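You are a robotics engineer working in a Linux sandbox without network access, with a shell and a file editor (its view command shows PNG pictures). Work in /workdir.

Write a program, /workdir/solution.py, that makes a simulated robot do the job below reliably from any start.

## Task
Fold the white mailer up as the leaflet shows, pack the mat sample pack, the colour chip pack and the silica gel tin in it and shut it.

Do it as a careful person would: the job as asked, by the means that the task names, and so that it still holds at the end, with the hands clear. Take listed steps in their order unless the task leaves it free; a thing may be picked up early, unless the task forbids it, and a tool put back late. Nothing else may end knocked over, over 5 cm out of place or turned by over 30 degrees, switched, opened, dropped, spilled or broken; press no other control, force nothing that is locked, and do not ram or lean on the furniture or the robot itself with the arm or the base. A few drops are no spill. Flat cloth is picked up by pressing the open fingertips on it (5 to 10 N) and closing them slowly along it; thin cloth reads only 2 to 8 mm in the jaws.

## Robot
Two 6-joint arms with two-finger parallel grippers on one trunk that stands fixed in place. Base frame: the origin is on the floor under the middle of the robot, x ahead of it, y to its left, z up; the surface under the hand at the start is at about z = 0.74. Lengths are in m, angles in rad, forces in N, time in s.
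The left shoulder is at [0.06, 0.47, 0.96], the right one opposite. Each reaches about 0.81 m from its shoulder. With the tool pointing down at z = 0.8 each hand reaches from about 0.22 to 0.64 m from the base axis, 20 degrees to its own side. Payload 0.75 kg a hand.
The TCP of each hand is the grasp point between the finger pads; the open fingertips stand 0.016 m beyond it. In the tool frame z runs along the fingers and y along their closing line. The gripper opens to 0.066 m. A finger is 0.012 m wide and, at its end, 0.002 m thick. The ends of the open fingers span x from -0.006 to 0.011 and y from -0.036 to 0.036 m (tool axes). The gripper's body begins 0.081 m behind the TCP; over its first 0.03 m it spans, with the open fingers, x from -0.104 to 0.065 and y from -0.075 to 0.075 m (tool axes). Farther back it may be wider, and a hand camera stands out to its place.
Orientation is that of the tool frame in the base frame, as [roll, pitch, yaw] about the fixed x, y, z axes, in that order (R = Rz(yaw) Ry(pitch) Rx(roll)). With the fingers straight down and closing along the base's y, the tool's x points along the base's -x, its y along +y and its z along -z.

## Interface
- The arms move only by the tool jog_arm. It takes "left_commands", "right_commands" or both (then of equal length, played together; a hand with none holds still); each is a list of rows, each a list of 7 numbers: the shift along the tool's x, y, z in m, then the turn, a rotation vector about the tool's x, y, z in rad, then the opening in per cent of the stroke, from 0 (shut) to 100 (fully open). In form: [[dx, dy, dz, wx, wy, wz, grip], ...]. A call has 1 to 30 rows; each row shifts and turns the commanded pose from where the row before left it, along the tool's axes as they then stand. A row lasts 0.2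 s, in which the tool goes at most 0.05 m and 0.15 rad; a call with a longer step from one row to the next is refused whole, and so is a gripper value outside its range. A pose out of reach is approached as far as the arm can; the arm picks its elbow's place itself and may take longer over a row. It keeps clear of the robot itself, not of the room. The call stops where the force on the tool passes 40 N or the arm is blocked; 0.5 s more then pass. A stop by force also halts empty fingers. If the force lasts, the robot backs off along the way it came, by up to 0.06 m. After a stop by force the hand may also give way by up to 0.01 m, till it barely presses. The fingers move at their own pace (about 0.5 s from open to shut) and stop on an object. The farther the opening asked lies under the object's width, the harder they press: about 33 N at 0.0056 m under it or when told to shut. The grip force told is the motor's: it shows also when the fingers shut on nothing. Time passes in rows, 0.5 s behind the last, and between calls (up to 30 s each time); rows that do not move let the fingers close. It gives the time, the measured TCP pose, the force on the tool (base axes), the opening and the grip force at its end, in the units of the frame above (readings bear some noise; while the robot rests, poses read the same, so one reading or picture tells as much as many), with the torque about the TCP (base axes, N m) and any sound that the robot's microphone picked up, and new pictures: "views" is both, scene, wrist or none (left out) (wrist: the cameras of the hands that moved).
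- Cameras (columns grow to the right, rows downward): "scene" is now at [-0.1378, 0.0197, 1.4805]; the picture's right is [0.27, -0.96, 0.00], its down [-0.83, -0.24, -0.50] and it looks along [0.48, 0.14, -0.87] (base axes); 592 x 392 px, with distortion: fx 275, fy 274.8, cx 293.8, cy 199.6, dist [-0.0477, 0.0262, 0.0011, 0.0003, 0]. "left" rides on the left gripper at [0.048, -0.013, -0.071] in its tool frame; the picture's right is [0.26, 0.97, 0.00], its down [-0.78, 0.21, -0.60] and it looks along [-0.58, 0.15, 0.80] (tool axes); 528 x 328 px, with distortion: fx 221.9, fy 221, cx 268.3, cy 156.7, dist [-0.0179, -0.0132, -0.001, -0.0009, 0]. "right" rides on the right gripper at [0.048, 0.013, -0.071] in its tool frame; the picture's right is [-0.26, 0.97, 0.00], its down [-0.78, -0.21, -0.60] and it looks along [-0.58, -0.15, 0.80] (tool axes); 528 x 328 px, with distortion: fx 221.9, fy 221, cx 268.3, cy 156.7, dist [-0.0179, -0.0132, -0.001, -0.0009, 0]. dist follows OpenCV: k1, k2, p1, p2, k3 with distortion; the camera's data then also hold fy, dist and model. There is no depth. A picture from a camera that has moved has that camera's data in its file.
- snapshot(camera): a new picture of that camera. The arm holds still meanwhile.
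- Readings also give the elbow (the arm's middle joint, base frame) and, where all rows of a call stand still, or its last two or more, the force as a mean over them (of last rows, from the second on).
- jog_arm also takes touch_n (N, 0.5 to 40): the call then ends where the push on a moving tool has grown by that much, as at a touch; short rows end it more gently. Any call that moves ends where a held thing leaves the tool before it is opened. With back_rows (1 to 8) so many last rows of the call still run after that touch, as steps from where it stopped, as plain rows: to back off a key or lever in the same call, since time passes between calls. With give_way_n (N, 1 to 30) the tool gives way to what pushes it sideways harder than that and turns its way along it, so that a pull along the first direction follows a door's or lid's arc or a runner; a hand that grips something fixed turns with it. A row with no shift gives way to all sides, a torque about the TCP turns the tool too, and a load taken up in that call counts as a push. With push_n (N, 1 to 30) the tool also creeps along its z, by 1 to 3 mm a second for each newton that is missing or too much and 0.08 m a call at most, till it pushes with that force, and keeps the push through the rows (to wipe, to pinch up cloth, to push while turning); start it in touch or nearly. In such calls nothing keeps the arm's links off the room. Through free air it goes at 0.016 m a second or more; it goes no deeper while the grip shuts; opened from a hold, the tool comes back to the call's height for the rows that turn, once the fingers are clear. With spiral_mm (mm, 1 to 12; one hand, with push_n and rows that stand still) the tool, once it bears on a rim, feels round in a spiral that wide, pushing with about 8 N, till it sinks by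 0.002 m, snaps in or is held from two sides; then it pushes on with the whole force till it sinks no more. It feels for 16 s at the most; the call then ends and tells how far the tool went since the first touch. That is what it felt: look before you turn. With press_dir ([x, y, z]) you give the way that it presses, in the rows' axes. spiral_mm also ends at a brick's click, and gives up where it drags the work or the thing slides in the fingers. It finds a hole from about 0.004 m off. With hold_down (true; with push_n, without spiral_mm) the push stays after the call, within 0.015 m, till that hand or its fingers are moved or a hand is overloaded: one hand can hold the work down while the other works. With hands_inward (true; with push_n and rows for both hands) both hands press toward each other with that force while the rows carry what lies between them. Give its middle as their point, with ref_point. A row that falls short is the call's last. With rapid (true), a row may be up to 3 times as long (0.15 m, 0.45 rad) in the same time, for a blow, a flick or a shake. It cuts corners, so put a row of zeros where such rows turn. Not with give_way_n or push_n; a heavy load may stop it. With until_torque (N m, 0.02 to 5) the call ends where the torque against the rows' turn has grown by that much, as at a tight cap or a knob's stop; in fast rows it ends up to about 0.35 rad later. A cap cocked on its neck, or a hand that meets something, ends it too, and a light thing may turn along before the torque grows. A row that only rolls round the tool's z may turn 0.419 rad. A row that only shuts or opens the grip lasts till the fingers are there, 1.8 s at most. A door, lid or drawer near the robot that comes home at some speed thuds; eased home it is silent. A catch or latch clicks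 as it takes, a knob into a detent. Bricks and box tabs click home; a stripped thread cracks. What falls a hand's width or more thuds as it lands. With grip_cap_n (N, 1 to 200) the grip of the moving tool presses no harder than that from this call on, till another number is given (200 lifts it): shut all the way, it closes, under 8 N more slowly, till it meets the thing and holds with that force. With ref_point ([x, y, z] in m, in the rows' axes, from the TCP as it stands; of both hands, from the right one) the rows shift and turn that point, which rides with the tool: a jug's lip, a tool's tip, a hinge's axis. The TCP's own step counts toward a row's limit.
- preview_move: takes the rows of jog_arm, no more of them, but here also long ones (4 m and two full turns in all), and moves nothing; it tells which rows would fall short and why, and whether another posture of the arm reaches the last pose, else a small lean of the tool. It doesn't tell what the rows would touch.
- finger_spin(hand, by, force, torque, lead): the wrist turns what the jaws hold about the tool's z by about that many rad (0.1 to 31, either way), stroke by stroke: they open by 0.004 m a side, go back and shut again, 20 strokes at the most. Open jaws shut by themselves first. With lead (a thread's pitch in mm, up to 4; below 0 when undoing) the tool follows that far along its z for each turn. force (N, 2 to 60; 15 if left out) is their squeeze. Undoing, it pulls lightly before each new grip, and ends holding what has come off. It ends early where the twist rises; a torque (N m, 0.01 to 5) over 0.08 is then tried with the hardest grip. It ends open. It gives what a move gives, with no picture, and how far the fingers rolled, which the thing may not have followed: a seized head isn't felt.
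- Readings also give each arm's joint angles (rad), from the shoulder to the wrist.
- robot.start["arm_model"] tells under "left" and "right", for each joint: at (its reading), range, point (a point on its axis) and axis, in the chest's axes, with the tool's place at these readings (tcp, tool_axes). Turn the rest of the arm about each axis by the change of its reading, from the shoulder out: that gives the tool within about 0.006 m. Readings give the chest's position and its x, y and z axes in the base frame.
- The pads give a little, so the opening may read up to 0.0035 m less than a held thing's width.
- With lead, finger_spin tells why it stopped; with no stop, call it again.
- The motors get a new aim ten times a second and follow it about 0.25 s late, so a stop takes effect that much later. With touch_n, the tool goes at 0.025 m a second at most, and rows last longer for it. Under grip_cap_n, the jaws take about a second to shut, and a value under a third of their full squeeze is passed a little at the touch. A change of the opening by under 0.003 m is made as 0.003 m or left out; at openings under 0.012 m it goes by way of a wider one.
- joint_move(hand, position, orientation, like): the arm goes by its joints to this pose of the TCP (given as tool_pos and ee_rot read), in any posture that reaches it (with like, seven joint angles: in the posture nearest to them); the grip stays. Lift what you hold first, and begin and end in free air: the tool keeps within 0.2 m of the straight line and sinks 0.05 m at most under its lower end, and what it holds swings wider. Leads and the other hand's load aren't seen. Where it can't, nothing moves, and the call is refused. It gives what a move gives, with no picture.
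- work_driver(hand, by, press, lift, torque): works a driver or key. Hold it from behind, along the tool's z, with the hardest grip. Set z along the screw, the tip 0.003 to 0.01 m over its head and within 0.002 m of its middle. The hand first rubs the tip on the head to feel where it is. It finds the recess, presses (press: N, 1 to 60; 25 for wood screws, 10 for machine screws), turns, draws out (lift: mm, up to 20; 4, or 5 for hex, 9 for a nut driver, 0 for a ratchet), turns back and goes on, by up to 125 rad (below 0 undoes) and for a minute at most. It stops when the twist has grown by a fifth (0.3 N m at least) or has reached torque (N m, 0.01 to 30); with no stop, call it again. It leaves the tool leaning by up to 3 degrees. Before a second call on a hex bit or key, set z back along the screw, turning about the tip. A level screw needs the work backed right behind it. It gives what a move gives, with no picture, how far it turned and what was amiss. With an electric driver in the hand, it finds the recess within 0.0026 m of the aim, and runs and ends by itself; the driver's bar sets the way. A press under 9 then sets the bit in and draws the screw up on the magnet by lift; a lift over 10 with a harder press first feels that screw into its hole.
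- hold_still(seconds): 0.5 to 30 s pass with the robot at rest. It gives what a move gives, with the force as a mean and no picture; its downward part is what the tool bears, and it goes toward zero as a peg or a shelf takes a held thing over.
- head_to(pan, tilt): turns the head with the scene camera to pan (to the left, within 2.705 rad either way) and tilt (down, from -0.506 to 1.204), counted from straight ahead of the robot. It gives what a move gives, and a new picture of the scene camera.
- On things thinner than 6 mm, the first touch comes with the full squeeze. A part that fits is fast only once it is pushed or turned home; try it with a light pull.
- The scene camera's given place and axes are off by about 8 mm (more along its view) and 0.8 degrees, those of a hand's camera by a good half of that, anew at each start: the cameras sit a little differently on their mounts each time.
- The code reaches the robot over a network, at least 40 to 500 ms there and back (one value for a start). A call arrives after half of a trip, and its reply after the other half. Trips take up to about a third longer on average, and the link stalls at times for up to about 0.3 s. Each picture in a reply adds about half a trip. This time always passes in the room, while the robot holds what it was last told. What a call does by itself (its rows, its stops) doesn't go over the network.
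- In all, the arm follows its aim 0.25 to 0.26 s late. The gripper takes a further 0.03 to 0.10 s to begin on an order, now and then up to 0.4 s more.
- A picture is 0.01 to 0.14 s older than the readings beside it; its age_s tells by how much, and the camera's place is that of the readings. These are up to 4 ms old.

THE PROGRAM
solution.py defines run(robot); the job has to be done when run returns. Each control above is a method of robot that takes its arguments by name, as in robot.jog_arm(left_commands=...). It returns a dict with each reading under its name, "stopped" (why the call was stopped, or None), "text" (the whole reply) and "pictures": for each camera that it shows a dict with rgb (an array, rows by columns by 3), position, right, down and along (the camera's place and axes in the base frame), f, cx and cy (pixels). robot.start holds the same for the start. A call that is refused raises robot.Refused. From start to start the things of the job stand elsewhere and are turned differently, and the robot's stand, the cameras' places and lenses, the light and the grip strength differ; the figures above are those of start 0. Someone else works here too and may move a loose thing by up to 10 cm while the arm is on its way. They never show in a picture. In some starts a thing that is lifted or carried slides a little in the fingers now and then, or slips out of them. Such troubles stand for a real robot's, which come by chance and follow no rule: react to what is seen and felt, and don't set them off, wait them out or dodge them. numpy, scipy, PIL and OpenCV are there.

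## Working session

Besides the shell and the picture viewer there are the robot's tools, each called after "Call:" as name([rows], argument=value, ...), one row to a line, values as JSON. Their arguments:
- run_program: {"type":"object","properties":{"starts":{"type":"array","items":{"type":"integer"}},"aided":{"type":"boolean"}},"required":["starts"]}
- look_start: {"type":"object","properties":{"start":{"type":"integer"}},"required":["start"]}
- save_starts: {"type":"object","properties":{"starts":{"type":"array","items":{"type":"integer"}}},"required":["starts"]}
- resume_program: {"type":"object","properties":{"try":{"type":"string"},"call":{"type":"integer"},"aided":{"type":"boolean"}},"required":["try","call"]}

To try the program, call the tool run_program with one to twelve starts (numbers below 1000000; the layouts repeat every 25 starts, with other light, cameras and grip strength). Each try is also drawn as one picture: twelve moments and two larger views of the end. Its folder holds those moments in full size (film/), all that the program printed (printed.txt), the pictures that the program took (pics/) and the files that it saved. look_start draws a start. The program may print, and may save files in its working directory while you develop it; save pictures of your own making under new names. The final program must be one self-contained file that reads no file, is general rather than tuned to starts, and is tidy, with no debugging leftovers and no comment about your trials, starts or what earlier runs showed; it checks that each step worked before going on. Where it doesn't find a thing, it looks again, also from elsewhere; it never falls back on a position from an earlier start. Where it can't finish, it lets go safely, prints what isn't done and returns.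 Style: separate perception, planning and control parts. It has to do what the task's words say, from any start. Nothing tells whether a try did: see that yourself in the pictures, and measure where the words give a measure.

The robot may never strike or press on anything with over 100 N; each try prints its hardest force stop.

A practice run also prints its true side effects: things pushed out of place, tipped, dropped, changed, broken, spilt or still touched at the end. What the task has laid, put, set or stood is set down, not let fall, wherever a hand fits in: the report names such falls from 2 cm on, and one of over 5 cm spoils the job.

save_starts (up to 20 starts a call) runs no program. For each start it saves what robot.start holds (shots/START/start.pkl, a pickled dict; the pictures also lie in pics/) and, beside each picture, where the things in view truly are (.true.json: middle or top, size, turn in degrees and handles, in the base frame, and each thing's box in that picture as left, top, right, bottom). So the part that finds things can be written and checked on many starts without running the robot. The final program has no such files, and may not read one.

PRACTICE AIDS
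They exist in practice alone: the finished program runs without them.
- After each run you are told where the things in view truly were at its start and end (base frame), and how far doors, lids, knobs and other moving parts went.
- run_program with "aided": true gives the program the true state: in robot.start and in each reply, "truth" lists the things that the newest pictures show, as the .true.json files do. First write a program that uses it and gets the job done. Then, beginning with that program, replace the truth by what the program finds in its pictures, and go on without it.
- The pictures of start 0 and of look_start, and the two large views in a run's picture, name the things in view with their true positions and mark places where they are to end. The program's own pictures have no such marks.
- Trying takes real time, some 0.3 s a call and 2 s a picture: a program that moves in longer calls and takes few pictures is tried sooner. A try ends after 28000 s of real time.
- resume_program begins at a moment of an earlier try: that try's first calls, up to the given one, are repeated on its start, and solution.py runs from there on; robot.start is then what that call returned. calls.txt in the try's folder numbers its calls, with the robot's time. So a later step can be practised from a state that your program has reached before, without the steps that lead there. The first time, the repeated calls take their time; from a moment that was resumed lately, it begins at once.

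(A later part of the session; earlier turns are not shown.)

```bash
cd /workdir && ls && cat kin.py && cat devbase.py && cat exp.py && cat mk.sh lg.sh
```

```text
cal15.pkl
cal7.pkl
cal8.pkl
calib1.py
calib2.py
calib3.py
devbase.py
dv.py
exp.py
fit0.py
kin.py
last
lg.sh
mk.sh
mont.py
pics
runs
shots
solution.py
start0
t.py
v
import numpy as np
from scipy.spatial.transform import Rotation as Rot

SIDE = {'left': 1.0, 'right': -1.0}
Q_MIN = np.array([-3.054, -1.815, 0.035, -3.054, -1.833, -3.054])
Q_MAX = np.array([3.054, 1.222, 3.107, 3.054, 2.199, 3.054])
UPPER, FOREARM, HAND = np.array([0.05955, 0.0, 0.3]), 0.3, 0.1998
FLANGE = np.array([[0, 0, 1.0], [0, 1.0, 0], [-1.0, 0, 0]])

def rot_x(a):
    c, s = np.cos(a), np.sin(a)
    return np.array([[1, 0, 0], [0, c, -s], [0, s, c]])
def rot_y(a):
    c, s = np.cos(a), np.sin(a)
    return np.array([[c, 0, s], [0, 1, 0], [-s, 0, c]])
def rot_z(a):
    c, s = np.cos(a), np.sin(a)
    return np.array([[c, -s, 0], [s, c, 0], [0, 0, 1]])
def shoulder(hand):
    return np.array([0.06, 0.47 * SIDE[hand], 0.96])
def forward(hand, q, full=False):
    m = -SIDE[hand]
    s = shoulder(hand)
    r1 = rot_z(m * q[0])
    r2 = r1 @ rot_y(q[1])
    elbow = s + r2 @ UPPER
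    r3 = r2 @ rot_y(q[2] - np.pi / 2)
    wrist = elbow + r3[:, 0] * FOREARM
    r4 = r3 @ rot_x(m * q[3])
    r5 = r4 @ rot_y(q[4])
    p = wrist + r5[:, 0] * HAND
    rot = r5 @ rot_x(m * q[5]) @ FLANGE
    if not full:
        return p, rot
    axes = np.array([m * r1[:, 2], r1[:, 1], r1[:, 1], m * r3[:, 0], r4[:, 1], m * r5[:, 0]])
    pts = np.array([s, s, elbow, wrist, wrist, wrist])
    return p, rot, axes, pts
def jacobian(hand, q):
    p, _, axes, pts = forward(hand, q, True)
    return np.vstack([np.cross(axes, p - pts).T, axes.T])
def inverse(hand, p, rot):
    """All joint solutions (elbow up) within the limits."""
    m = -SIDE[hand]
    w = p - rot[:, 2] * HAND - shoulder(hand)
    q1 = m * np.arctan2(w[1], w[0])
    r, d, lu = np.hypot(w[0], w[1]), np.linalg.norm(w), np.linalg.norm(UPPER)
    c = (lu ** 2 + d ** 2 - FOREARM ** 2) / (2 * lu * d)
    if abs(c) >= 1:
        return []
    up = np.arctan2(w[2], r) + np.arccos(c)
    q2 = np.arctan2(UPPER[2], UPPER[0]) - up
    q3 = np.pi / 2 - q2 - np.arctan2(w[2] - lu * np.sin(up), r - lu * np.cos(up))
    a = (rot_z(m * q1) @ rot_y(q2 + q3 - np.pi / 2)).T @ rot @ FLANGE.T
    out = []
    for s in (1, -1):
        q5 = s * np.arccos(np.clip(a[0, 0], -1, 1))
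        q4 = m * np.arctan2(s * a[1, 0], -s * a[2, 0])
        q6 = m * np.arctan2(s * a[0, 1], s * a[0, 2])
        q = np.array([q1, q2, q3, q4, q5, q6])
        if np.all(q > Q_MIN) and np.all(q < Q_MAX):
            out.append(q)
    return out
import pickle, os, time
np.set_printoptions(precision=1, suppress=True, linewidth=200)
LOG=[]
_f=open('log.txt','w')
def log(*a): print(*a,file=_f,flush=True)
def pose(r, h):
    return np.array(r[h+'_tool_pos'], float), Rot.from_euler('xyz', r[h+'_ee_rot']).as_matrix()
def joints(r,h): return np.delete(r[h+'_joint angles'],2)
def frame(z, x=None, y=None):
    z=np.array(z,float); z/=np.linalg.norm(z)
    if x is None: x=np.cross(y,z)
    x=np.array(x,float); x-=z*(x@z); x/=np.linalg.norm(x)
    return np.c_[x,np.cross(z,x),z]
def interp(a,b,v,w):
    rv = Rot.from_matrix(a[1].T@b[1]).as_rotvec()
    n = max(1, int(np.ceil(max(np.linalg.norm(b[0]-a[0])/v, np.linalg.norm(rv)/w)-1e-9)))
    return [(a[0]+(b[0]-a[0])*t, a[1]@Rot.from_rotvec(rv*t).as_matrix()) for t in np.arange(1,n+1)/n]
SHORT={'left outer wall':'LO','left wall top':'LT','left inner wall':'LI','right outer wall':'RO','right wall top':'RT','right inner wall':'RI','front wall':'F','back wall':'B','left front ear':'LFE','right front ear':'RFE','left back ear':'LBE','right back ear':'RBE','lid':'LID','left lid wing':'LW','right lid wing':'RW','tuck flap':'T'}
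def tru(r):
    o=[]
    for t in r.get('truth') or []:
        if t['name']=='white mailer': o.insert(0,f"box {t['centre']} {t['yaw']} tilt {t['tilt']}")
        elif 'now' in t and abs(t['now'])>0.5: o.append(f"{SHORT.get(t['name'][13:],t['name'])}={t['now']:.0f}")
    return ' '.join(o[:1]+sorted(o[1:]))
class Dev:
    def __init__(s,robot):
        s.robot=robot; s.r=robot.start; LOG.append(s.r)
        s.cmd={h:pose(s.r,h) for h in SIDE}
        s.q={h:joints(s.r,h) for h in SIDE}
        s.g={h:100 for h in s.cmd}
    def call(s,name,**k):
        r=getattr(s.robot,name)(**k); LOG.append(r)
        if 'left_tool_pos' in r: s.r=r
        return r
    def ik(s,h,p,R,q0=None):
        q0=s.q[h] if q0 is None else q0
        c=inverse(h,p,R)
        if not c: raise ValueError(f'unreachable {h} {p*1000} {R[:,2]*100}')
        return min(c,key=lambda q:abs(q-q0).sum())
    def rep(s,h,r):
        p,R=s.cmd[h]; q,S=pose(r,h)
        extra=[l[:150] for l in r['text'].split('\n') if not l.startswith(('clock','left_','right_','chest','head','left joints','right joints','stopped','stops so'))]
        log(len(LOG)-1,h[0],p*1000,'err',(q-p)*1000,np.degrees(Rot.from_matrix(S@R.T).as_rotvec()),'F',r[h+'_contact_force'],(r['stopped'] or '')[:70],*extra,tru(r) if r.get('pictures') else '')
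    def jm(s,h,p,R,like=None):
        p=np.array(p,float); q=s.ik(h,p,R,like)
        r=s.call('joint_move',hand=h,position=list(p),orientation=list(Rot.from_matrix(R).as_euler('xyz')),like=list(np.insert(q,2,0)))
        s.cmd[h]=(p,R); s.q[h]=q; s.rep(h,r); return r
    def path(s,paths,views='none',v=0.04,w=0.13,**k):
        """paths: hand -> list of (p,R,g)"""
        rows={};P={}
        for h,wp in paths.items():
            rows[h]=[];P[h]=[s.cmd[h]]
            for p,R,g in wp:
                if g is not None: s.g[h]=g
                for b in interp(P[h][-1],(np.array(p,float),R),v,w):
                    a=P[h][-1]; q=s.ik(h,*b)
                    if abs(q-s.q[h]).max()>0.7: raise ValueError(f'jump {h} {q} {s.q[h]}')
                    s.q[h]=q
                    rows[h].append(list(a[1].T@(b[0]-a[0]))+list(Rot.from_matrix(a[1].T@b[1]).as_rotvec())+[s.g[h]]); P[h].append(b)
        n=max(map(len,rows.values()))
        for h in rows:
            while len(rows[h])<n: rows[h].append([0]*6+[s.g[h]]); P[h].append(P[h][-1])
        for i in range(0,n,30):
            r=s.call('jog_arm',**{h+'_commands':rows[h][i:i+30] for h in rows},views=views if i+30>=n else 'none',**k)
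            for h in rows: s.cmd[h]=P[h][min(n,i+30)]
            if r['stopped']:
                j=i+int(r['stopped'].split('row ')[1].split()[0].strip(':'))
                for h in rows:
                    a,b=P[h][j-1],P[h][j]; d=b[0]-a[0]
                    t=(pose(r,h)[0]-a[0])@d/max(d@d,1e-12); s.cmd[h]=(a[0]+t*d,b[1])
                break
        for h in rows: s.rep(h,r)
        return r
    def go(s,h,p=None,R=None,g=None,d=None,**k):
        p=s.cmd[h][0] if p is None else np.array(p,float)
        if d is not None: p=p+np.array(d)
        return s.path({h:[(p,s.cmd[h][1] if R is None else R,g)]},**k)
    def snap(s,c):
        r=s.call('snapshot',camera=c); log(len(LOG)-1,'snap',c,tru(r)); return r
def run(robot):
    D=Dev(robot); t0=time.time()
    try: exp(D)
    except Exception:
        import traceback; log(traceback.format_exc())
    log('time',time.time()-t0)
    pickle.dump(LOG,open('log.pkl','wb'))
DOWN=frame([0,0,-1],[-1,0,0])
class Box:
    def __init__(s,r):
        t=[t for t in r['truth'] if t['name']=='white mailer'][0]
        s.o=np.array([t['centre'][0],t['centre'][1],0.74]); s.R=rot_z(np.radians(t['yaw']))
    def p(s,x,y,z): return s.o+s.R@np.array([x,y,z])/1000
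    def F(s,az,el,roll=0):
        """tool pointing to azimuth az (box frame), el below horizon; roll 0: tool x down, +-90: y vertical"""
        return s.R@rot_z(np.radians(az))@rot_y(np.radians(el))@rot_x(np.radians(roll))@FLANGE
    def at(s,xyz,R,g=0,f=0):
        return (s.p(*xyz)-R@np.array([0.0025,f*(0.00033*g+0.001),0.016]),R,g)
def exp(D):
    B=Box(D.r); go=D.go; rng=np.random.default_rng(int(B.o[0]*1000))
    go('left',[0.3,0.42,1.0],DOWN); go('right',[0.3,-0.42,1.0],DOWN)
    for pt in ((0,1.0),(0.3,0.9),(-0.3,1.1),(0,0.8)): D.call('head_to',pan=pt[0],tilt=pt[1])
    CM=[]
    for h in SIDE:
        n=0; s=SIDE[h]
        look=np.array([-0.58,0.15*s,0.8]); cam=np.array([0.048,-0.013*s,-0.071])
        while n<40:
            R=rot_z(-s*rng.uniform(-0.3,3.0))@rot_y(np.radians(rng.uniform(35,90)))@rot_x(rng.uniform(-np.pi,np.pi))@FLANGE
            d=R@look
            if d[2]>-0.6: continue
            p=B.p(rng.uniform(-80,80),rng.uniform(-20,100),0)-d*rng.uniform(0.19,0.30)-R@cam
            if p[2]<0.82 or (p+R@[-0.104,0,-0.081])[2]<0.81 or (p-R[:,2]*0.15)[0]<0.25: continue
            c=[q for q in inverse(h,p,R) if q[4]>0.3 and q[2]>0.5 and abs(q[3])<2 and abs(q[5])<2.95]
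            if not c: continue
            try: D.jm(h,p,R,c[0])
            except D.robot.Refused as e: log('refused',str(e)[:100]); continue
            CM.append((len(LOG)-1,h,D.cmd[h]))
            for k in range(2):
                for tr in range(20):
                    dp=rng.normal(size=3)*0.012; R2=Rot.from_rotvec(rng.normal(size=3)*0.05).as_matrix()@R
                    if any(abs(q-c[0]).max()<0.25 for q in inverse(h,p+dp,R2)): break
                go(h,p+dp,R2,v=0.01,views='wrist' if k else 'none'); CM.append((len(LOG)-1,h,D.cmd[h]))
            n+=1
        D.jm(h,[0.3,0.42*s,1.0],DOWN,np.array([0.3,-0.3,2.1,0,1.3,0.3]))
    pickle.dump(CM,open('cm.pkl','wb'))
cd /workdir; cat kin.py devbase.py "$@" > solution.py
cd /workdir; d=$(ls -d runs/* | tail -1); echo $d; ln -sfn $d last; cat $d/log.txt
```

```bash
cd /workdir && cat calib1.py && cat calib2.py && cat calib3.py && cat dv.py && cat mont.py
```

```text
from dv import *
import sys
from scipy.ndimage import map_coordinates, gaussian_filter
from scipy.optimize import least_squares
half=[(12,-112.7),(94,-112.7),None,(96,-111.2),(117.5,-110),(142.7,-95.7),(142.7,-58),None,(146,-53.8),(158,-53.8),None,(161,-49.6),(224.7,-47),(224.7,-40),None,(224.7,-15),(224.7,15),None,(224.7,40),(224.7,47),(161,49.6),None,(158,53.8),(146,53.8),None,(142.7,58),(142.7,95.7),(117.5,110),None,(112,127.5),(125,141),(138.5,158.5),(138,189.5),(90,206.4),None,(82.4,218),(82.4,245),None,(58,268),(0,268)]
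S=[];N=[]
for a,b in zip(half[:-1],half[1:]):
    if a is None or b is None: continue
    a=np.array(a,float);b=np.array(b,float);n=max(2,int(np.linalg.norm(b-a)/4));d=(b-a)/np.linalg.norm(b-a)
    for t in (np.arange(n)+.5)/n:
        for s in (1,-1): S.append((a+t*(b-a))*[s,1]);N.append(np.array([d[1],-d[0]])*[s,1])
S=np.c_[np.array(S)/1000,np.zeros(len(S))];N=np.c_[N,np.zeros(len(S))]
def fit(p,c,yaw,z=0.7428):
    X=S@rot_z(yaw).T+[c[0],c[1],z]; Nn=N@rot_z(yaw).T
    im=p['rgb'].astype(float); B=gaussian_filter(im[...,2],0.8);Rr=gaussian_filter(im[...,0],0.8)
    c0,R0=cam_of(p); x=np.zeros(6)
    P=lambda x:(c0+x[:3],Rot.from_rotvec(x[3:]).as_matrix()@R0)
    for w in (28,22,15,10,6,4,3,3):
        uv=proj(p,X,P(x)); T=np.cross([0,0,1],Nn); t=proj(p,X+T*1e-3,P(x))-uv; n=np.c_[t[:,1],-t[:,0]];n/=np.linalg.norm(n,axis=1)[:,None]
        n*=np.sign(((proj(p,X+Nn*1e-3,P(x))-uv)*n).sum(1))[:,None]
        ss=np.arange(-w-3,w+3.01,.5); G=uv[:,None]+ss[None,:,None]*n[:,None]
        b=map_coordinates(B,[G[...,1],G[...,0]],order=1,cval=np.nan); r=map_coordinates(Rr,[G[...,1],G[...,0]],order=1,cval=np.nan)
        g=b[:,5:-7]-b[:,7:-5]; okc=(r[:,12:]>1.4*b[:,12:])&(r[:,12:]>60)&(b[:,:-12]>0.75*r[:,:-12])&(b[:,:-12]>90)
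        g=np.nan_to_num(g); k=np.argmax(g*okc,1); i=np.arange(len(k)); ok=(g*okc)[i,k]>8; ok&=(k>0)&(k<g.shape[1]-1); k=np.clip(k,1,g.shape[1]-2)
        d=ss[6:-6][k]+.5*np.clip(.5*(g[i,k-1]-g[i,k+1])/(g[i,k-1]-2*g[i,k]+g[i,k+1]-1e-9),-1,1)
        tg=uv+d[:,None]*n
        f=lambda x:np.r_[((proj(p,X[ok],P(x))-tg[ok])*n[ok]).sum(1),x[:3]/0.02,x[3:]/0.1]
        s=least_squares(f,x,loss='cauchy',f_scale=w/5); x=s.x
    return P(x),x,np.median(abs(f(x))),ok.sum(),s.jac.T@s.jac/(0.6**2)
def true_box(r):
    T={t['name']:t for t in r['truth']}; m=T['white mailer']; c=np.array(m['centre'][:2]); ys=[]
    for n,s in (('left',-1),('right',1)):
        for k in ('inner wall','wall top','outer wall'):
            t=T.get(f'white mailer {n} {k}')
            if t:
                for q in [t['centre'],t['pivot']]+t.get('handles',[]): d=s*(np.array(q[:2])-c); ys.append(d*np.linalg.norm(d))
    d=np.sum(ys,0); return c,np.arctan2(d[1],d[0])
if __name__=='__main__':
  for st in (7,8,15):
    L=pickle.load(open(f'runs/008_start{st}/log.pkl','rb')); c,yaw=true_box(L[0]); out=[]
    CM={i:cm for i,h,cm in pickle.load(open(f'runs/008_start{st}/cm.pkl','rb'))}
    for i,r in enumerate(L):
        for h in SIDE:
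            p=r.get('pictures',{}).get(h)
            if p is None or i==0: continue
            ps,x,m,n,H=fit(p,c,yaw)
            if n<90 or m>0.4: continue
            def Q(r): 
                P=np.array(r[h+'_tool_pos']);S_=Rot.from_euler('xyz',r[h+'_ee_rot']).as_matrix();q=np.delete(r[h+'_joint angles'],2)
                return P,S_,min(inverse(h,P,S_),key=lambda a:abs(a-q).sum())
            P,S_,q=Q(r); qc=min(inverse(h,*CM[i]),key=lambda a:abs(a-q).sum())
            out.append(dict(h=h,i=i,P=P,S=S_,q=q,qc=qc,q1=Q(L[i-1])[2],q2=Q(L[i-2])[2],cam=cam_of(p),true=ps,H=H,m=m,n=n))
    print(st,len(out),np.degrees(yaw)); pickle.dump(out,open(f'cal{st}.pkl','wb'))
from dv import *
from scipy.optimize import least_squares
def grav(h,q):
    p,R,ax,pt=forward(h,q,True); s,e,w=pt[0],pt[2],pt[3]
    ms=[(0.79,s+.72*(e-s),1),(0.32,e+.35*(w-e),2),(0.41,e+.85*(w-e),3),(0.115,w+R[:,2]*.047,4),(0.65,w+R[:,2]*.10-R[:,0]*0.015,5)]
    return np.array([sum(m*np.cross(c-pt[j],[0,0,-9.81])@ax[j] for m,c,k in ms if k>=j) for j in range(6)])
def feats(d):
    g=grav(d['h'],d['q']); return dict(off=np.ones(6),grav=g,gsign=np.tanh(g/0.05),dirn=np.tanh((d['q']-d['q1'])/0.004),err=(d['qc']-d['q'])*100,sin=np.sin(d['q']),cos=np.cos(d['q']))
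for st in (7,8,15):
  D0=pickle.load(open(f'cal{st}.pkl','rb'))
  for h in SIDE:
    D=[d for d in D0 if d['h']==h]; F=[feats(d) for d in D]
    W=[np.linalg.cholesky(np.linalg.inv(np.linalg.inv(d['H'])+np.diag([.001**2]*3+[.004**2]*3))).T for d in D]
    for use in ([],['off'],['off','grav'],['off','grav','dirn'],['off','grav','gsign','dirn','err'],['off','grav','dirn','sin','cos']):
        def res(x,raw=False):
            o=[]
            for d,f,w in zip(D,F,W):
                dq=sum((x[6+6*k:12+6*k]*f[u] for k,u in enumerate(use)),np.zeros(6))
                p,R=forward(h,d['q']+dq); c=d['S'].T@(d['cam'][0]-d['P'])+x[:3]; Rc=Rot.from_rotvec(x[3:6]).as_matrix()@d['S'].T@d['cam'][1]
                e=np.r_[d['true'][0]-(p+R@c),Rot.from_matrix(d['true'][1]@(R@Rc).T).as_rotvec()]
                o.append(np.r_[e[:3]+np.cross(e[3:],p-d['true'][0]),e[3:]] if raw else w@e)
            return np.array(o) if raw else np.r_[np.ravel(o),x[:3]/.005,x[3:6]/.01,x[6:]/.05]
        x=least_squares(res,np.zeros(6+6*len(use)),loss='soft_l1').x; e=res(x,True)
        print(st,h[0],len(D),'+'.join(use),'rms',1.48*np.median(abs(e[:,:3]),0)*1000,np.degrees(1.48*np.median(abs(e[:,3:]),0)))
        if len(use)==3:
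            print('     mount',x[:3]*1000,np.degrees(x[3:6]),*[f'{u} {np.round(x[6+6*k:12+6*k]*1000)}' for k,u in enumerate(use)])
from dv import *
from scipy.optimize import least_squares
from scipy.ndimage import map_coordinates, gaussian_filter
from scipy.spatial import ConvexHull
P=[]
for i in range(25):
    d=pickle.load(open(f'shots/{i}/start.pkl','rb'))
    for h in SIDE:
        p=d['pictures'][h];T=np.array(d[h+'_tool_pos']);S_=Rot.from_euler('xyz',d[h+'_ee_rot']).as_matrix();c,R=cam_of(p)
        P.append(dict(h=h,p=p,c=S_.T@(c-T),R=S_.T@R,g=gaussian_filter(np.minimum(p['rgb'].max(2).astype(float),110),0.8),op=d[h+'_opening']))
for h in SIDE:
    c=np.array([a['c'] for a in P if a['h']==h]);R=Rot.from_matrix([a['R'] for a in P if a['h']==h]); print(h,c.mean(0)*1000,c.std(0)*1000,np.round(R.mean().as_matrix(),4).tolist(),np.degrees((R*R.mean().inv()).as_rotvec()).std(0))
    for a in P:
        if a['h']==h: a["c"]=np.array([.048,-.013*SIDE[h],-.071]);a['R']=R.mean().as_matrix()
def verts(s,f,op):
    zt,x0,x1,y0,y1,X0,X1,Y0,Y1=s
    return np.array([[x,f*(op*500+y),zt] for x in(x0,x1) for y in(y0,y1)]+[[x,f*(op*500+y),zt-35] for x in(X0,X1) for y in(Y0,Y1)])/1000
def cam(a,m): return a['c']+m[:3]/1000,Rot.from_rotvec(m[3:]/1000).as_matrix()@a['R']
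s=np.array([14,-2,9,0,1,-16,15,2,15.]); M=np.zeros((50,6))
for w in (16,12,8,5,3,3,3):
    obs=[]
    for a,m in zip(P,M):
        o=[]
        for f in (1,-1):
            V=verts(s,f,a['op']);uv=proj(a['p'],V,cam(a,m));hv=ConvexHull(uv).vertices
            for i,j in zip(hv,np.roll(hv,-1)):
                if i>3 and j>3: continue
                L=np.linalg.norm(uv[j]-uv[i])
                if L<8: continue
                t=(np.arange(int(L/3))+.5)/int(L/3); t=t[(t*L>3)&((1-t)*L>3)]; u=proj(a['p'],V[i]+t[:,None]*(V[j]-V[i]),cam(a,m)); n=np.array([1,-1])*(uv[j]-uv[i])[::-1]/L
                ss=np.arange(-w,w+.1,.25);G=u[:,None]+ss[None,:,None]*n; b=map_coordinates(a['g'],[G[...,1],G[...,0]],order=1,mode='nearest'); g=b[:,4:]-b[:,:-4]; k=g.argmax(1)
                for tt,uu,kk,gg in zip(t,u,k,g.max(1)):
                    if gg>14: o.append((f,i,j,tt,*(uu+ss[kk+2]*n),*n))
        obs.append(np.array(o))
    def r1(s,a,m,o):
        V=verts(s,1,a['op']);X=V[o[:,1].astype(int)]*(1-o[:,3:4])+V[o[:,2].astype(int)]*o[:,3:4];X[:,1]*=o[:,0]
        return ((proj(a['p'],X,cam(a,m))-o[:,4:6])*o[:,6:8]).sum(1)
    for it in range(3):
        n=9+300;H=np.zeros((n,n));g=np.zeros(n)
        for k,(a,m,o) in enumerate(zip(P,M,obs)):
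            r=r1(s,a,m,o);J=np.c_[np.array([r1(s+e*.01,a,m,o)-r for e in np.eye(9)]).T/.01,np.array([r1(s,a,m+e*.01,o)-r for e in np.eye(6)]).T/.01]
            W=1/(1+(r/(w/4))**2)/1.5**2; ix=np.r_[:9,9+6*k:15+6*k];H[np.ix_(ix,ix)]+=J.T@(J*W[:,None]);g[ix]+=J.T@(W*r)
        pr=np.r_[1/9,1/9,1/9,1e6,1/9,1/9,1/9,1/9,1/9,np.tile([1/9]*3+[1/30]*3,50)];x=np.r_[s-[14,-2,9,0,1,-16,15,2,15.],M.ravel()]
        d=-np.linalg.solve(H+np.diag(pr),g+pr*x);s=s+d[:9];M+=d[9:].reshape(50,6)
    print(w,s,np.median(np.concatenate([abs(r1(s,a,m,o)) for a,m,o in zip(P,M,obs)])),M.mean(0),M.std(0))
for i in (7,8,15): print(i,M[2*i],M[2*i+1])
import numpy as np, cv2, pickle
from kin import *
np.set_printoptions(precision=2,suppress=True,linewidth=200)
def cam_of(p):
    R=np.c_[p['right'],p['down'],p['along']]; u,_,vt=np.linalg.svd(R)
    return np.array(p['position'],float),u@vt
def proj(p,X,pose=None):
    c,R=pose or cam_of(p)
    Y=(X-c)@R; x=Y[...,0]/Y[...,2]; y=Y[...,1]/Y[...,2]
    k1,k2,p1,p2,k3=p['dist']; r2=np.minimum(x*x+y*y,3); g=1+k1*r2+k2*r2*r2
    xd=x*g+2*p1*x*y+p2*(r2+2*x*x); yd=y*g+p1*(r2+2*y*y)+2*p2*x*y
    return np.stack([p['f']*xd+p['cx'],p['fy']*yd+p['cy']],-1)
def rect(p,c,yaw,pose=None,res=0.0005,box=(-.25,.25,-.13,.29),z=0.743):
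    xs=np.arange(box[0],box[1],res); ys=np.arange(box[3],box[2],-res)
    X,Y=np.meshgrid(xs,ys); P=np.stack([X,Y,0*X],-1)@rot_z(yaw).T+[c[0],c[1],z]
    uv=proj(p,P,pose).astype(np.float32)
    return cv2.remap(p['rgb'],uv[...,0],uv[...,1],cv2.INTER_CUBIC)
def save(n,im): cv2.imwrite('v/'+n+'.png',im[...,::-1])
import sys,glob
from PIL import Image, ImageDraw
# mont.py out cols scale files...
out,cols,sc=sys.argv[1],int(sys.argv[2]),float(sys.argv[3])
fs=sys.argv[4:]
ims=[Image.open(f).convert('RGB') for f in fs]
w=int(max(i.width for i in ims)*sc);h=int(max(i.height for i in ims)*sc)
W=Image.new('RGB',(w*cols,h*((len(ims)+cols-1)//cols)))
for j,(f,i) in enumerate(zip(fs,ims)):
    i=i.resize((int(i.width*sc),int(i.height*sc)),Image.LANCZOS)
    ImageDraw.Draw(i).text((3,3),f.split('/')[-1][:-4],fill=(255,255,0))
    W.paste(i,((j%cols)*w,(j//cols)*h))
W.save(out)
```

```bash
cd /workdir && ls start0/pics v runs shots/0 shots/0/pics && python -c "
import pickle,json
d=pickle.load(open('shots/0/start.pkl','rb'))
print(d.keys()); 
p=d['pictures']['scene']; print({k:v for k,v in p.items() if k!='rgb'})
import glob
for t in json.load(open(glob.glob('shots/0/pics/*scene*true.json')[0])): print(t)
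" | cut -c1-600
```

```text
runs:
003_start7
004_start7
005_start7
006_start7
007_start7
008_start15
008_start7
008_start8

shots/0:
pics
start.pkl

shots/0/pics:
000_left.json
000_left.png
000_left.true.json
000_right.json
000_right.png
000_right.true.json
000_scene.json
000_scene.png
000_scene.true.json

start0/pics:
000_left.json
000_left.png
000_right.json
000_right.png
000_scene.json
000_scene.png

v:
a.png
b.png
m0.png
m1.png
m2.png
dict_keys(['stopped', 'text', 'clock', 'left_tool_pos', 'left_ee_rot', 'left_contact_force', 'left_torque', 'left_opening', 'left_grasp_force', 'left_joint angles', 'left_elbow', 'right_tool_pos', 'right_ee_rot', 'right_contact_force', 'right_torque', 'right_opening', 'right_grasp_force', 'right_joint angles', 'right_elbow', 'chest position', 'chest axes', 'head pan, tilt', 'pictures', 'arm_model'])
{'position': array([-0.1378,  0.0197,  1.4805]), 'right': array([ 0.2737, -0.9618,  0.    ]), 'down': array([-0.8326, -0.2369, -0.5007]), 'along': array([ 0.4815,  0.137 , -0.8656]), 'f': 275.0, 'cx': 293.8, 'cy': 199.6, 'fy': 274.8, 'dist': array([-0.0477,  0.0262,  0.0011,  0.0003,  0.    ]), 'model': 'radial', 'age_s': 0.041}
time_s
things
```

View /workdir/start0/pics/000_scene.png

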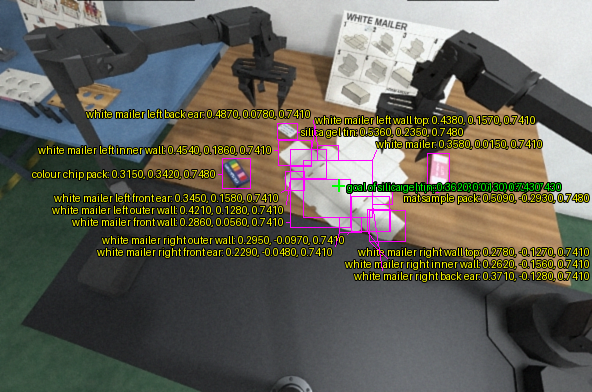

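```bash
cd /workdir && python -c "
import pickle,json
import glob
for t in json.load(open('shots/0/pics/000_scene.true.json'))['things']: print(t)
" | cut -c1-700; cat runs/007_start7/*.txt | cut -c1-260 | tail -60
```

```text
{'name': 'white mailer', 'centre': [0.358, 0.015, 0.741], 'size': [0.196, 0.105, 0.003], 'yaw': -119.0, 'tilt': 0, 'foot_top_z': [0.74, 0.743], 'box': [303, 160, 372, 217]}
{'name': 'mat sample pack', 'centre': [0.509, -0.293, 0.748], 'size': [0.13, 0.055, 0.016], 'yaw': -3.0, 'tilt': 0, 'foot_top_z': [0.74, 0.756], 'box': [427, 153, 449, 190]}
{'name': 'white mailer inside', 'top': [0.362, 0.013, 0.743], 'size': [0.152, 0.078], 'yaw': -119.0}
{'name': 'colour chip pack', 'centre': [0.315, 0.342, 0.748], 'size': [0.1, 0.05, 0.016], 'yaw': 50.0, 'tilt': 0, 'foot_top_z': [0.74, 0.756], 'box': [222, 158, 250, 188]}
{'name': 'silica gel tin', 'centre': [0.536, 0.235, 0.748], 'size': [0.065, 0.04, 0.016], 'yaw': -117.0, 'tilt': 0, 'foot_top_z': [0.74, 0.756], 'box': [277, 123, 297, 139]}
{'name': 'white mailer left inner wall', 'centre': [0.454, 0.186, 0.741], 'handles': [[0.465, 0.205, 0.741]], 'moves': 'turns', 'axis': [0.87, -0.49, 0.0], 'pivot': [0.44, 0.16, 0.741], 'now': 0.0, 'shut_open': [90.0, 0.0], 'box': [278, 140, 311, 165]}
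{'name': 'white mailer left wall top', 'centre': [0.438, 0.157, 0.741], 'moves': 'turns', 'axis': [0.87, -0.49, 0.0], 'pivot': [0.436, 0.154, 0.741], 'now': 0.0, 'shut_open': [90.0, 0.0], 'box': [290, 149, 311, 166]}
{'name': 'white mailer left front ear', 'centre': [0.345, 0.158, 0.741], 'handles': [[0.357, 0.171, 0.741]], 'moves': 'turns', 'axis': [0.87, -0.49, 0.0], 'pivot': [0.332, 0.139, 0.741], 'now': -0.0, 'shut_open': [90.0, 0.0], 'box': [285, 171, 304, 190]}
{'name': 'white mailer left outer wall', 'centre': [0.421, 0.128, 0.741], 'moves': 'turns', 'axis': [0.87, -0.49, 0.0], 'pivot': [0.406, 0.101, 0.741], 'now': -0.0, 'shut_open': [90.0, 0.0], 'box': [290, 149, 326, 178]}
{'name': 'white mailer left back ear', 'centre': [0.487, 0.078, 0.741], 'handles': [[0.492, 0.095, 0.741]], 'moves': 'turns', 'axis': [0.87, -0.49, 0.0], 'pivot': [0.478, 0.057, 0.741], 'now': 0.0, 'shut_open': [90.0, 0.0], 'box': [317, 145, 338, 160]}
{'name': 'white mailer right outer wall', 'centre': [0.295, -0.097, 0.741], 'moves': 'turns', 'axis': [-0.87, 0.49, 0.0], 'pivot': [0.31, -0.071, 0.741], 'now': -0.0, 'shut_open': [90.0, 0.0], 'box': [351, 196, 389, 231]}
{'name': 'white mailer right wall top', 'centre': [0.278, -0.127, 0.741], 'moves': 'turns', 'axis': [-0.87, 0.49, 0.0], 'pivot': [0.28, -0.124, 0.741], 'now': 0.0, 'shut_open': [90.0, 0.0], 'box': [367, 209, 390, 231]}
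{'name': 'white mailer right front ear', 'centre': [0.229, -0.048, 0.741], 'handles': [[0.224, -0.065, 0.741]], 'moves': 'turns', 'axis': [-0.87, 0.49, 0.0], 'pivot': [0.238, -0.026, 0.741], 'now': -0.0, 'shut_open': [90.0, 0.0], 'box': [339, 217, 361, 232]}
{'name': 'white mailer right inner wall', 'centre': [0.262, -0.156, 0.741], 'handles': [[0.251, -0.175, 0.741]], 'moves': 'turns', 'axis': [-0.87, 0.49, 0.0], 'pivot': [0.277, -0.13, 0.741], 'now': 0.0, 'shut_open': [90.0, 0.0], 'box': [369, 210, 405, 241]}
{'name': 'white mailer front wall', 'centre': [0.286, 0.056, 0.741], 'moves': 'turns', 'axis': [0.49, 0.87, 0.0], 'pivot': [0.312, 0.041, 0.741], 'now': 0.0, 'shut_open': [90.0, 0.0], 'box': [290, 179, 350, 227]}
{'name': 'white mailer right back ear', 'centre': [0.371, -0.128, 0.741], 'handles': [[0.359, -0.141, 0.741]], 'moves': 'turns', 'axis': [-0.87, 0.49, 0.0], 'pivot': [0.384, -0.109, 0.741], 'now': 0.0, 'shut_open': [90.0, 0.0], 'box': [372, 184, 392, 204]}
1 1.2 s head_to
2 3.2 s joint_move
3 4.3 s jog_arm
4 6.2 s jog_arm
5 8.5 s jog_arm
6 11.2 s joint_move
7 12.3 s jog_arm
8 14.6 s jog_arm
9 14.7 s snapshot
10 16.1 s jog_arm
11 17.6 s jog_arm
12 19.0 s jog_arm
13 20.5 s jog_arm
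14 21.9 s jog_arm
15 23.4 s jog_arm
16 25.2 s jog_arm
17 27.3 s jog_arm
18 29.3 s jog_arm
19 31.6 s jog_arm
20 34.0 s jog_arm
21 36.9 s jog_arm
22 38.5 s jog_arm
23 40.2 s jog_arm
2 l [355.6  85.5 835.6] err [-0.5  2.  -2.1] [ 0.7  0.4 -0. ] F [-0.2, -0.7, 1.6]  
3 l [355.6  85.5 770.6] err [-0.1  0.7 -4.2] [ 0.6  0.5 -0.4] F [0.5, -0.1, 1.1]  
4 l [355.6  85.5 760.9] err [-0.1  0.1  0. ] [ 0.3  0.4 -0.2] F [0.3, -1.1, 1.5] stopped in row 6 (left hand): the force on the tool changed by as much 
5 l [355.6  85.5 760.9] err [ 3.  -4.2 -0.3] [-0.8 -0.4  0.1] F [-4.1, 3.3, 15.1]  
6 r [ 343.3 -193.7  837.2] err [-2.   0.1 -4.7] [-0.3  0.   0.6] F [1.1, 0.5, -2.0]  
7 r [ 343.3 -193.7  792.2] err [-6.5 -2.6 -4.3] [-0.9  0.7  0.4] F [-2.4, -1.4, 1.2]  
8 r [ 343.3 -193.7  777.5] err [-5.3 -2.5  0. ] [-0.4  0.8  0.2] F [-2.7, -2.9, 4.9] stopped in row 8 (right hand): the force on the tool changed by as muc 
9 snap right box [0.357, 0.037, 0.741] -91.0 tilt 0
10 r [ 343.5 -188.7  777.5] err [-5.  -7.1  0. ] [-0.5  1.4 -0.3] F [-3.6, -7.5, 8.6]  box [0.357, 0.037, 0.741] -91.0 tilt 0
   L [0.3588, 0.0811, 0.7606] [-5.3, 5.4, 17.1]
11 r [ 343.7 -183.7  777.5] err [ -0.3 -10.3   0.2] [-0.8  0.8 -0.8] F [-1.9, -7.0, 3.7]  box [0.357, 0.037, 0.741] -91.0 tilt 0
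   L [0.3588, 0.0811, 0.7606] [-4.7, 5.7, 16.6]
12 r [ 343.8 -178.7  777.5] err [  2.7 -12.4   0. ] [-1.   0.4 -1.3] F [0.1, -6.3, 3.0]  box [0.357, 0.037, 0.741] -92.0 tilt 0
   L [0.3588, 0.0811, 0.7606] [-4.9, 5.6, 17.5]
13 r [ 344.  -173.7  777.5] err [  4.4 -16.9   0.2] [-0.9  0.9 -2. ] F [-3.5, -12.5, 8.2]  box [0.357, 0.037, 0.741] -92.0 tilt 0
   L [0.359, 0.0813, 0.7606] [-4.5, 6.7, 17.1]
14 r [ 344.2 -168.7  777.5] err [  8.1 -19.3   0.2] [-0.9  0.7 -2.4] F [-3.7, -14.1, 8.2]  box [0.358, 0.04, 0.741] -92.0 tilt 0
   L [0.3601, 0.0829, 0.7605] [-4.5, 7.4, 17.1]
15 r [ 344.4 -163.7  777.5] err [  9.6 -21.1   0.2] [-1.1  0.6 -2.6] F [-2.5, -14.9, 7.5]  box [0.36, 0.043, 0.741] -92.0 tilt 0
   L [0.3613, 0.0841, 0.7606] [-3.3, 6.0, 16.5]
16 r [ 344.4 -163.7  787.5] err [  8.3 -20.4  -9.6] [-1.7  1.3 -2.7] F [3.0, -11.7, -3.2]  box [0.36, 0.043, 0.741] -92.0 tilt 0
17 r [ 344.5 -160.7  797.5] err [  8.7 -20.8 -10. ] [-1.8  1.9 -3. ] F [1.4, -12.8, -1.9]  box [0.361, 0.044, 0.741] -92.0 tilt 0 RI=4 RT=4
18 r [ 344.7 -154.7  807.5] err [  9.3 -24.  -10.8] [-1.9  2.1 -3.2] F [-1.4, -14.7, 0.2]  box [0.361, 0.045, 0.741] -92.0 tilt 0 RI=9 RT=7
19 r [ 345.  -145.7  817.5] err [ 10.  -26.5  -8.4] [-1.8  2.1 -3.6] F [-2.5, -18.6, 5.4]  box [0.362, 0.046, 0.741] -92.0 tilt 0 RI=18 RT=11
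20 r [ 345.4 -133.7  827.5] err [ 11.5 -14.9   2.4] [-0.3  0.6 -2.4] F [-1.7, -9.9, 11.0]  box [0.363, 0.05, 0.741] -92.0 tilt 0 RI=55 RT=3
21 r [ 345.9 -118.7  837.5] err [  9.2 -11.3   0.7] [-0.5 -0.1 -1.4] F [3.1, -2.5, 4.8]  box [0.363, 0.05, 0.741] -92.0 tilt 0 RI=73 RT=5
22 r [ 344.5 -158.7  837.5] err [-1.5 -0.5 -5. ] [-1.   1.1  0. ] F [1.7, 0.6, -2.8]  box [0.363, 0.05, 0.741] -92.0 tilt 0 RI=35 RT=1
23 r [ 343.1 -198.7  837.5] err [-1.9  0.2 -3.3] [-0.7  1.   0. ] F [2.7, 1.3, -2.7]  box [0.363, 0.049, 0.741] -92.0 tilt 0 RI=35 RT=1
time 27.89335012435913
```

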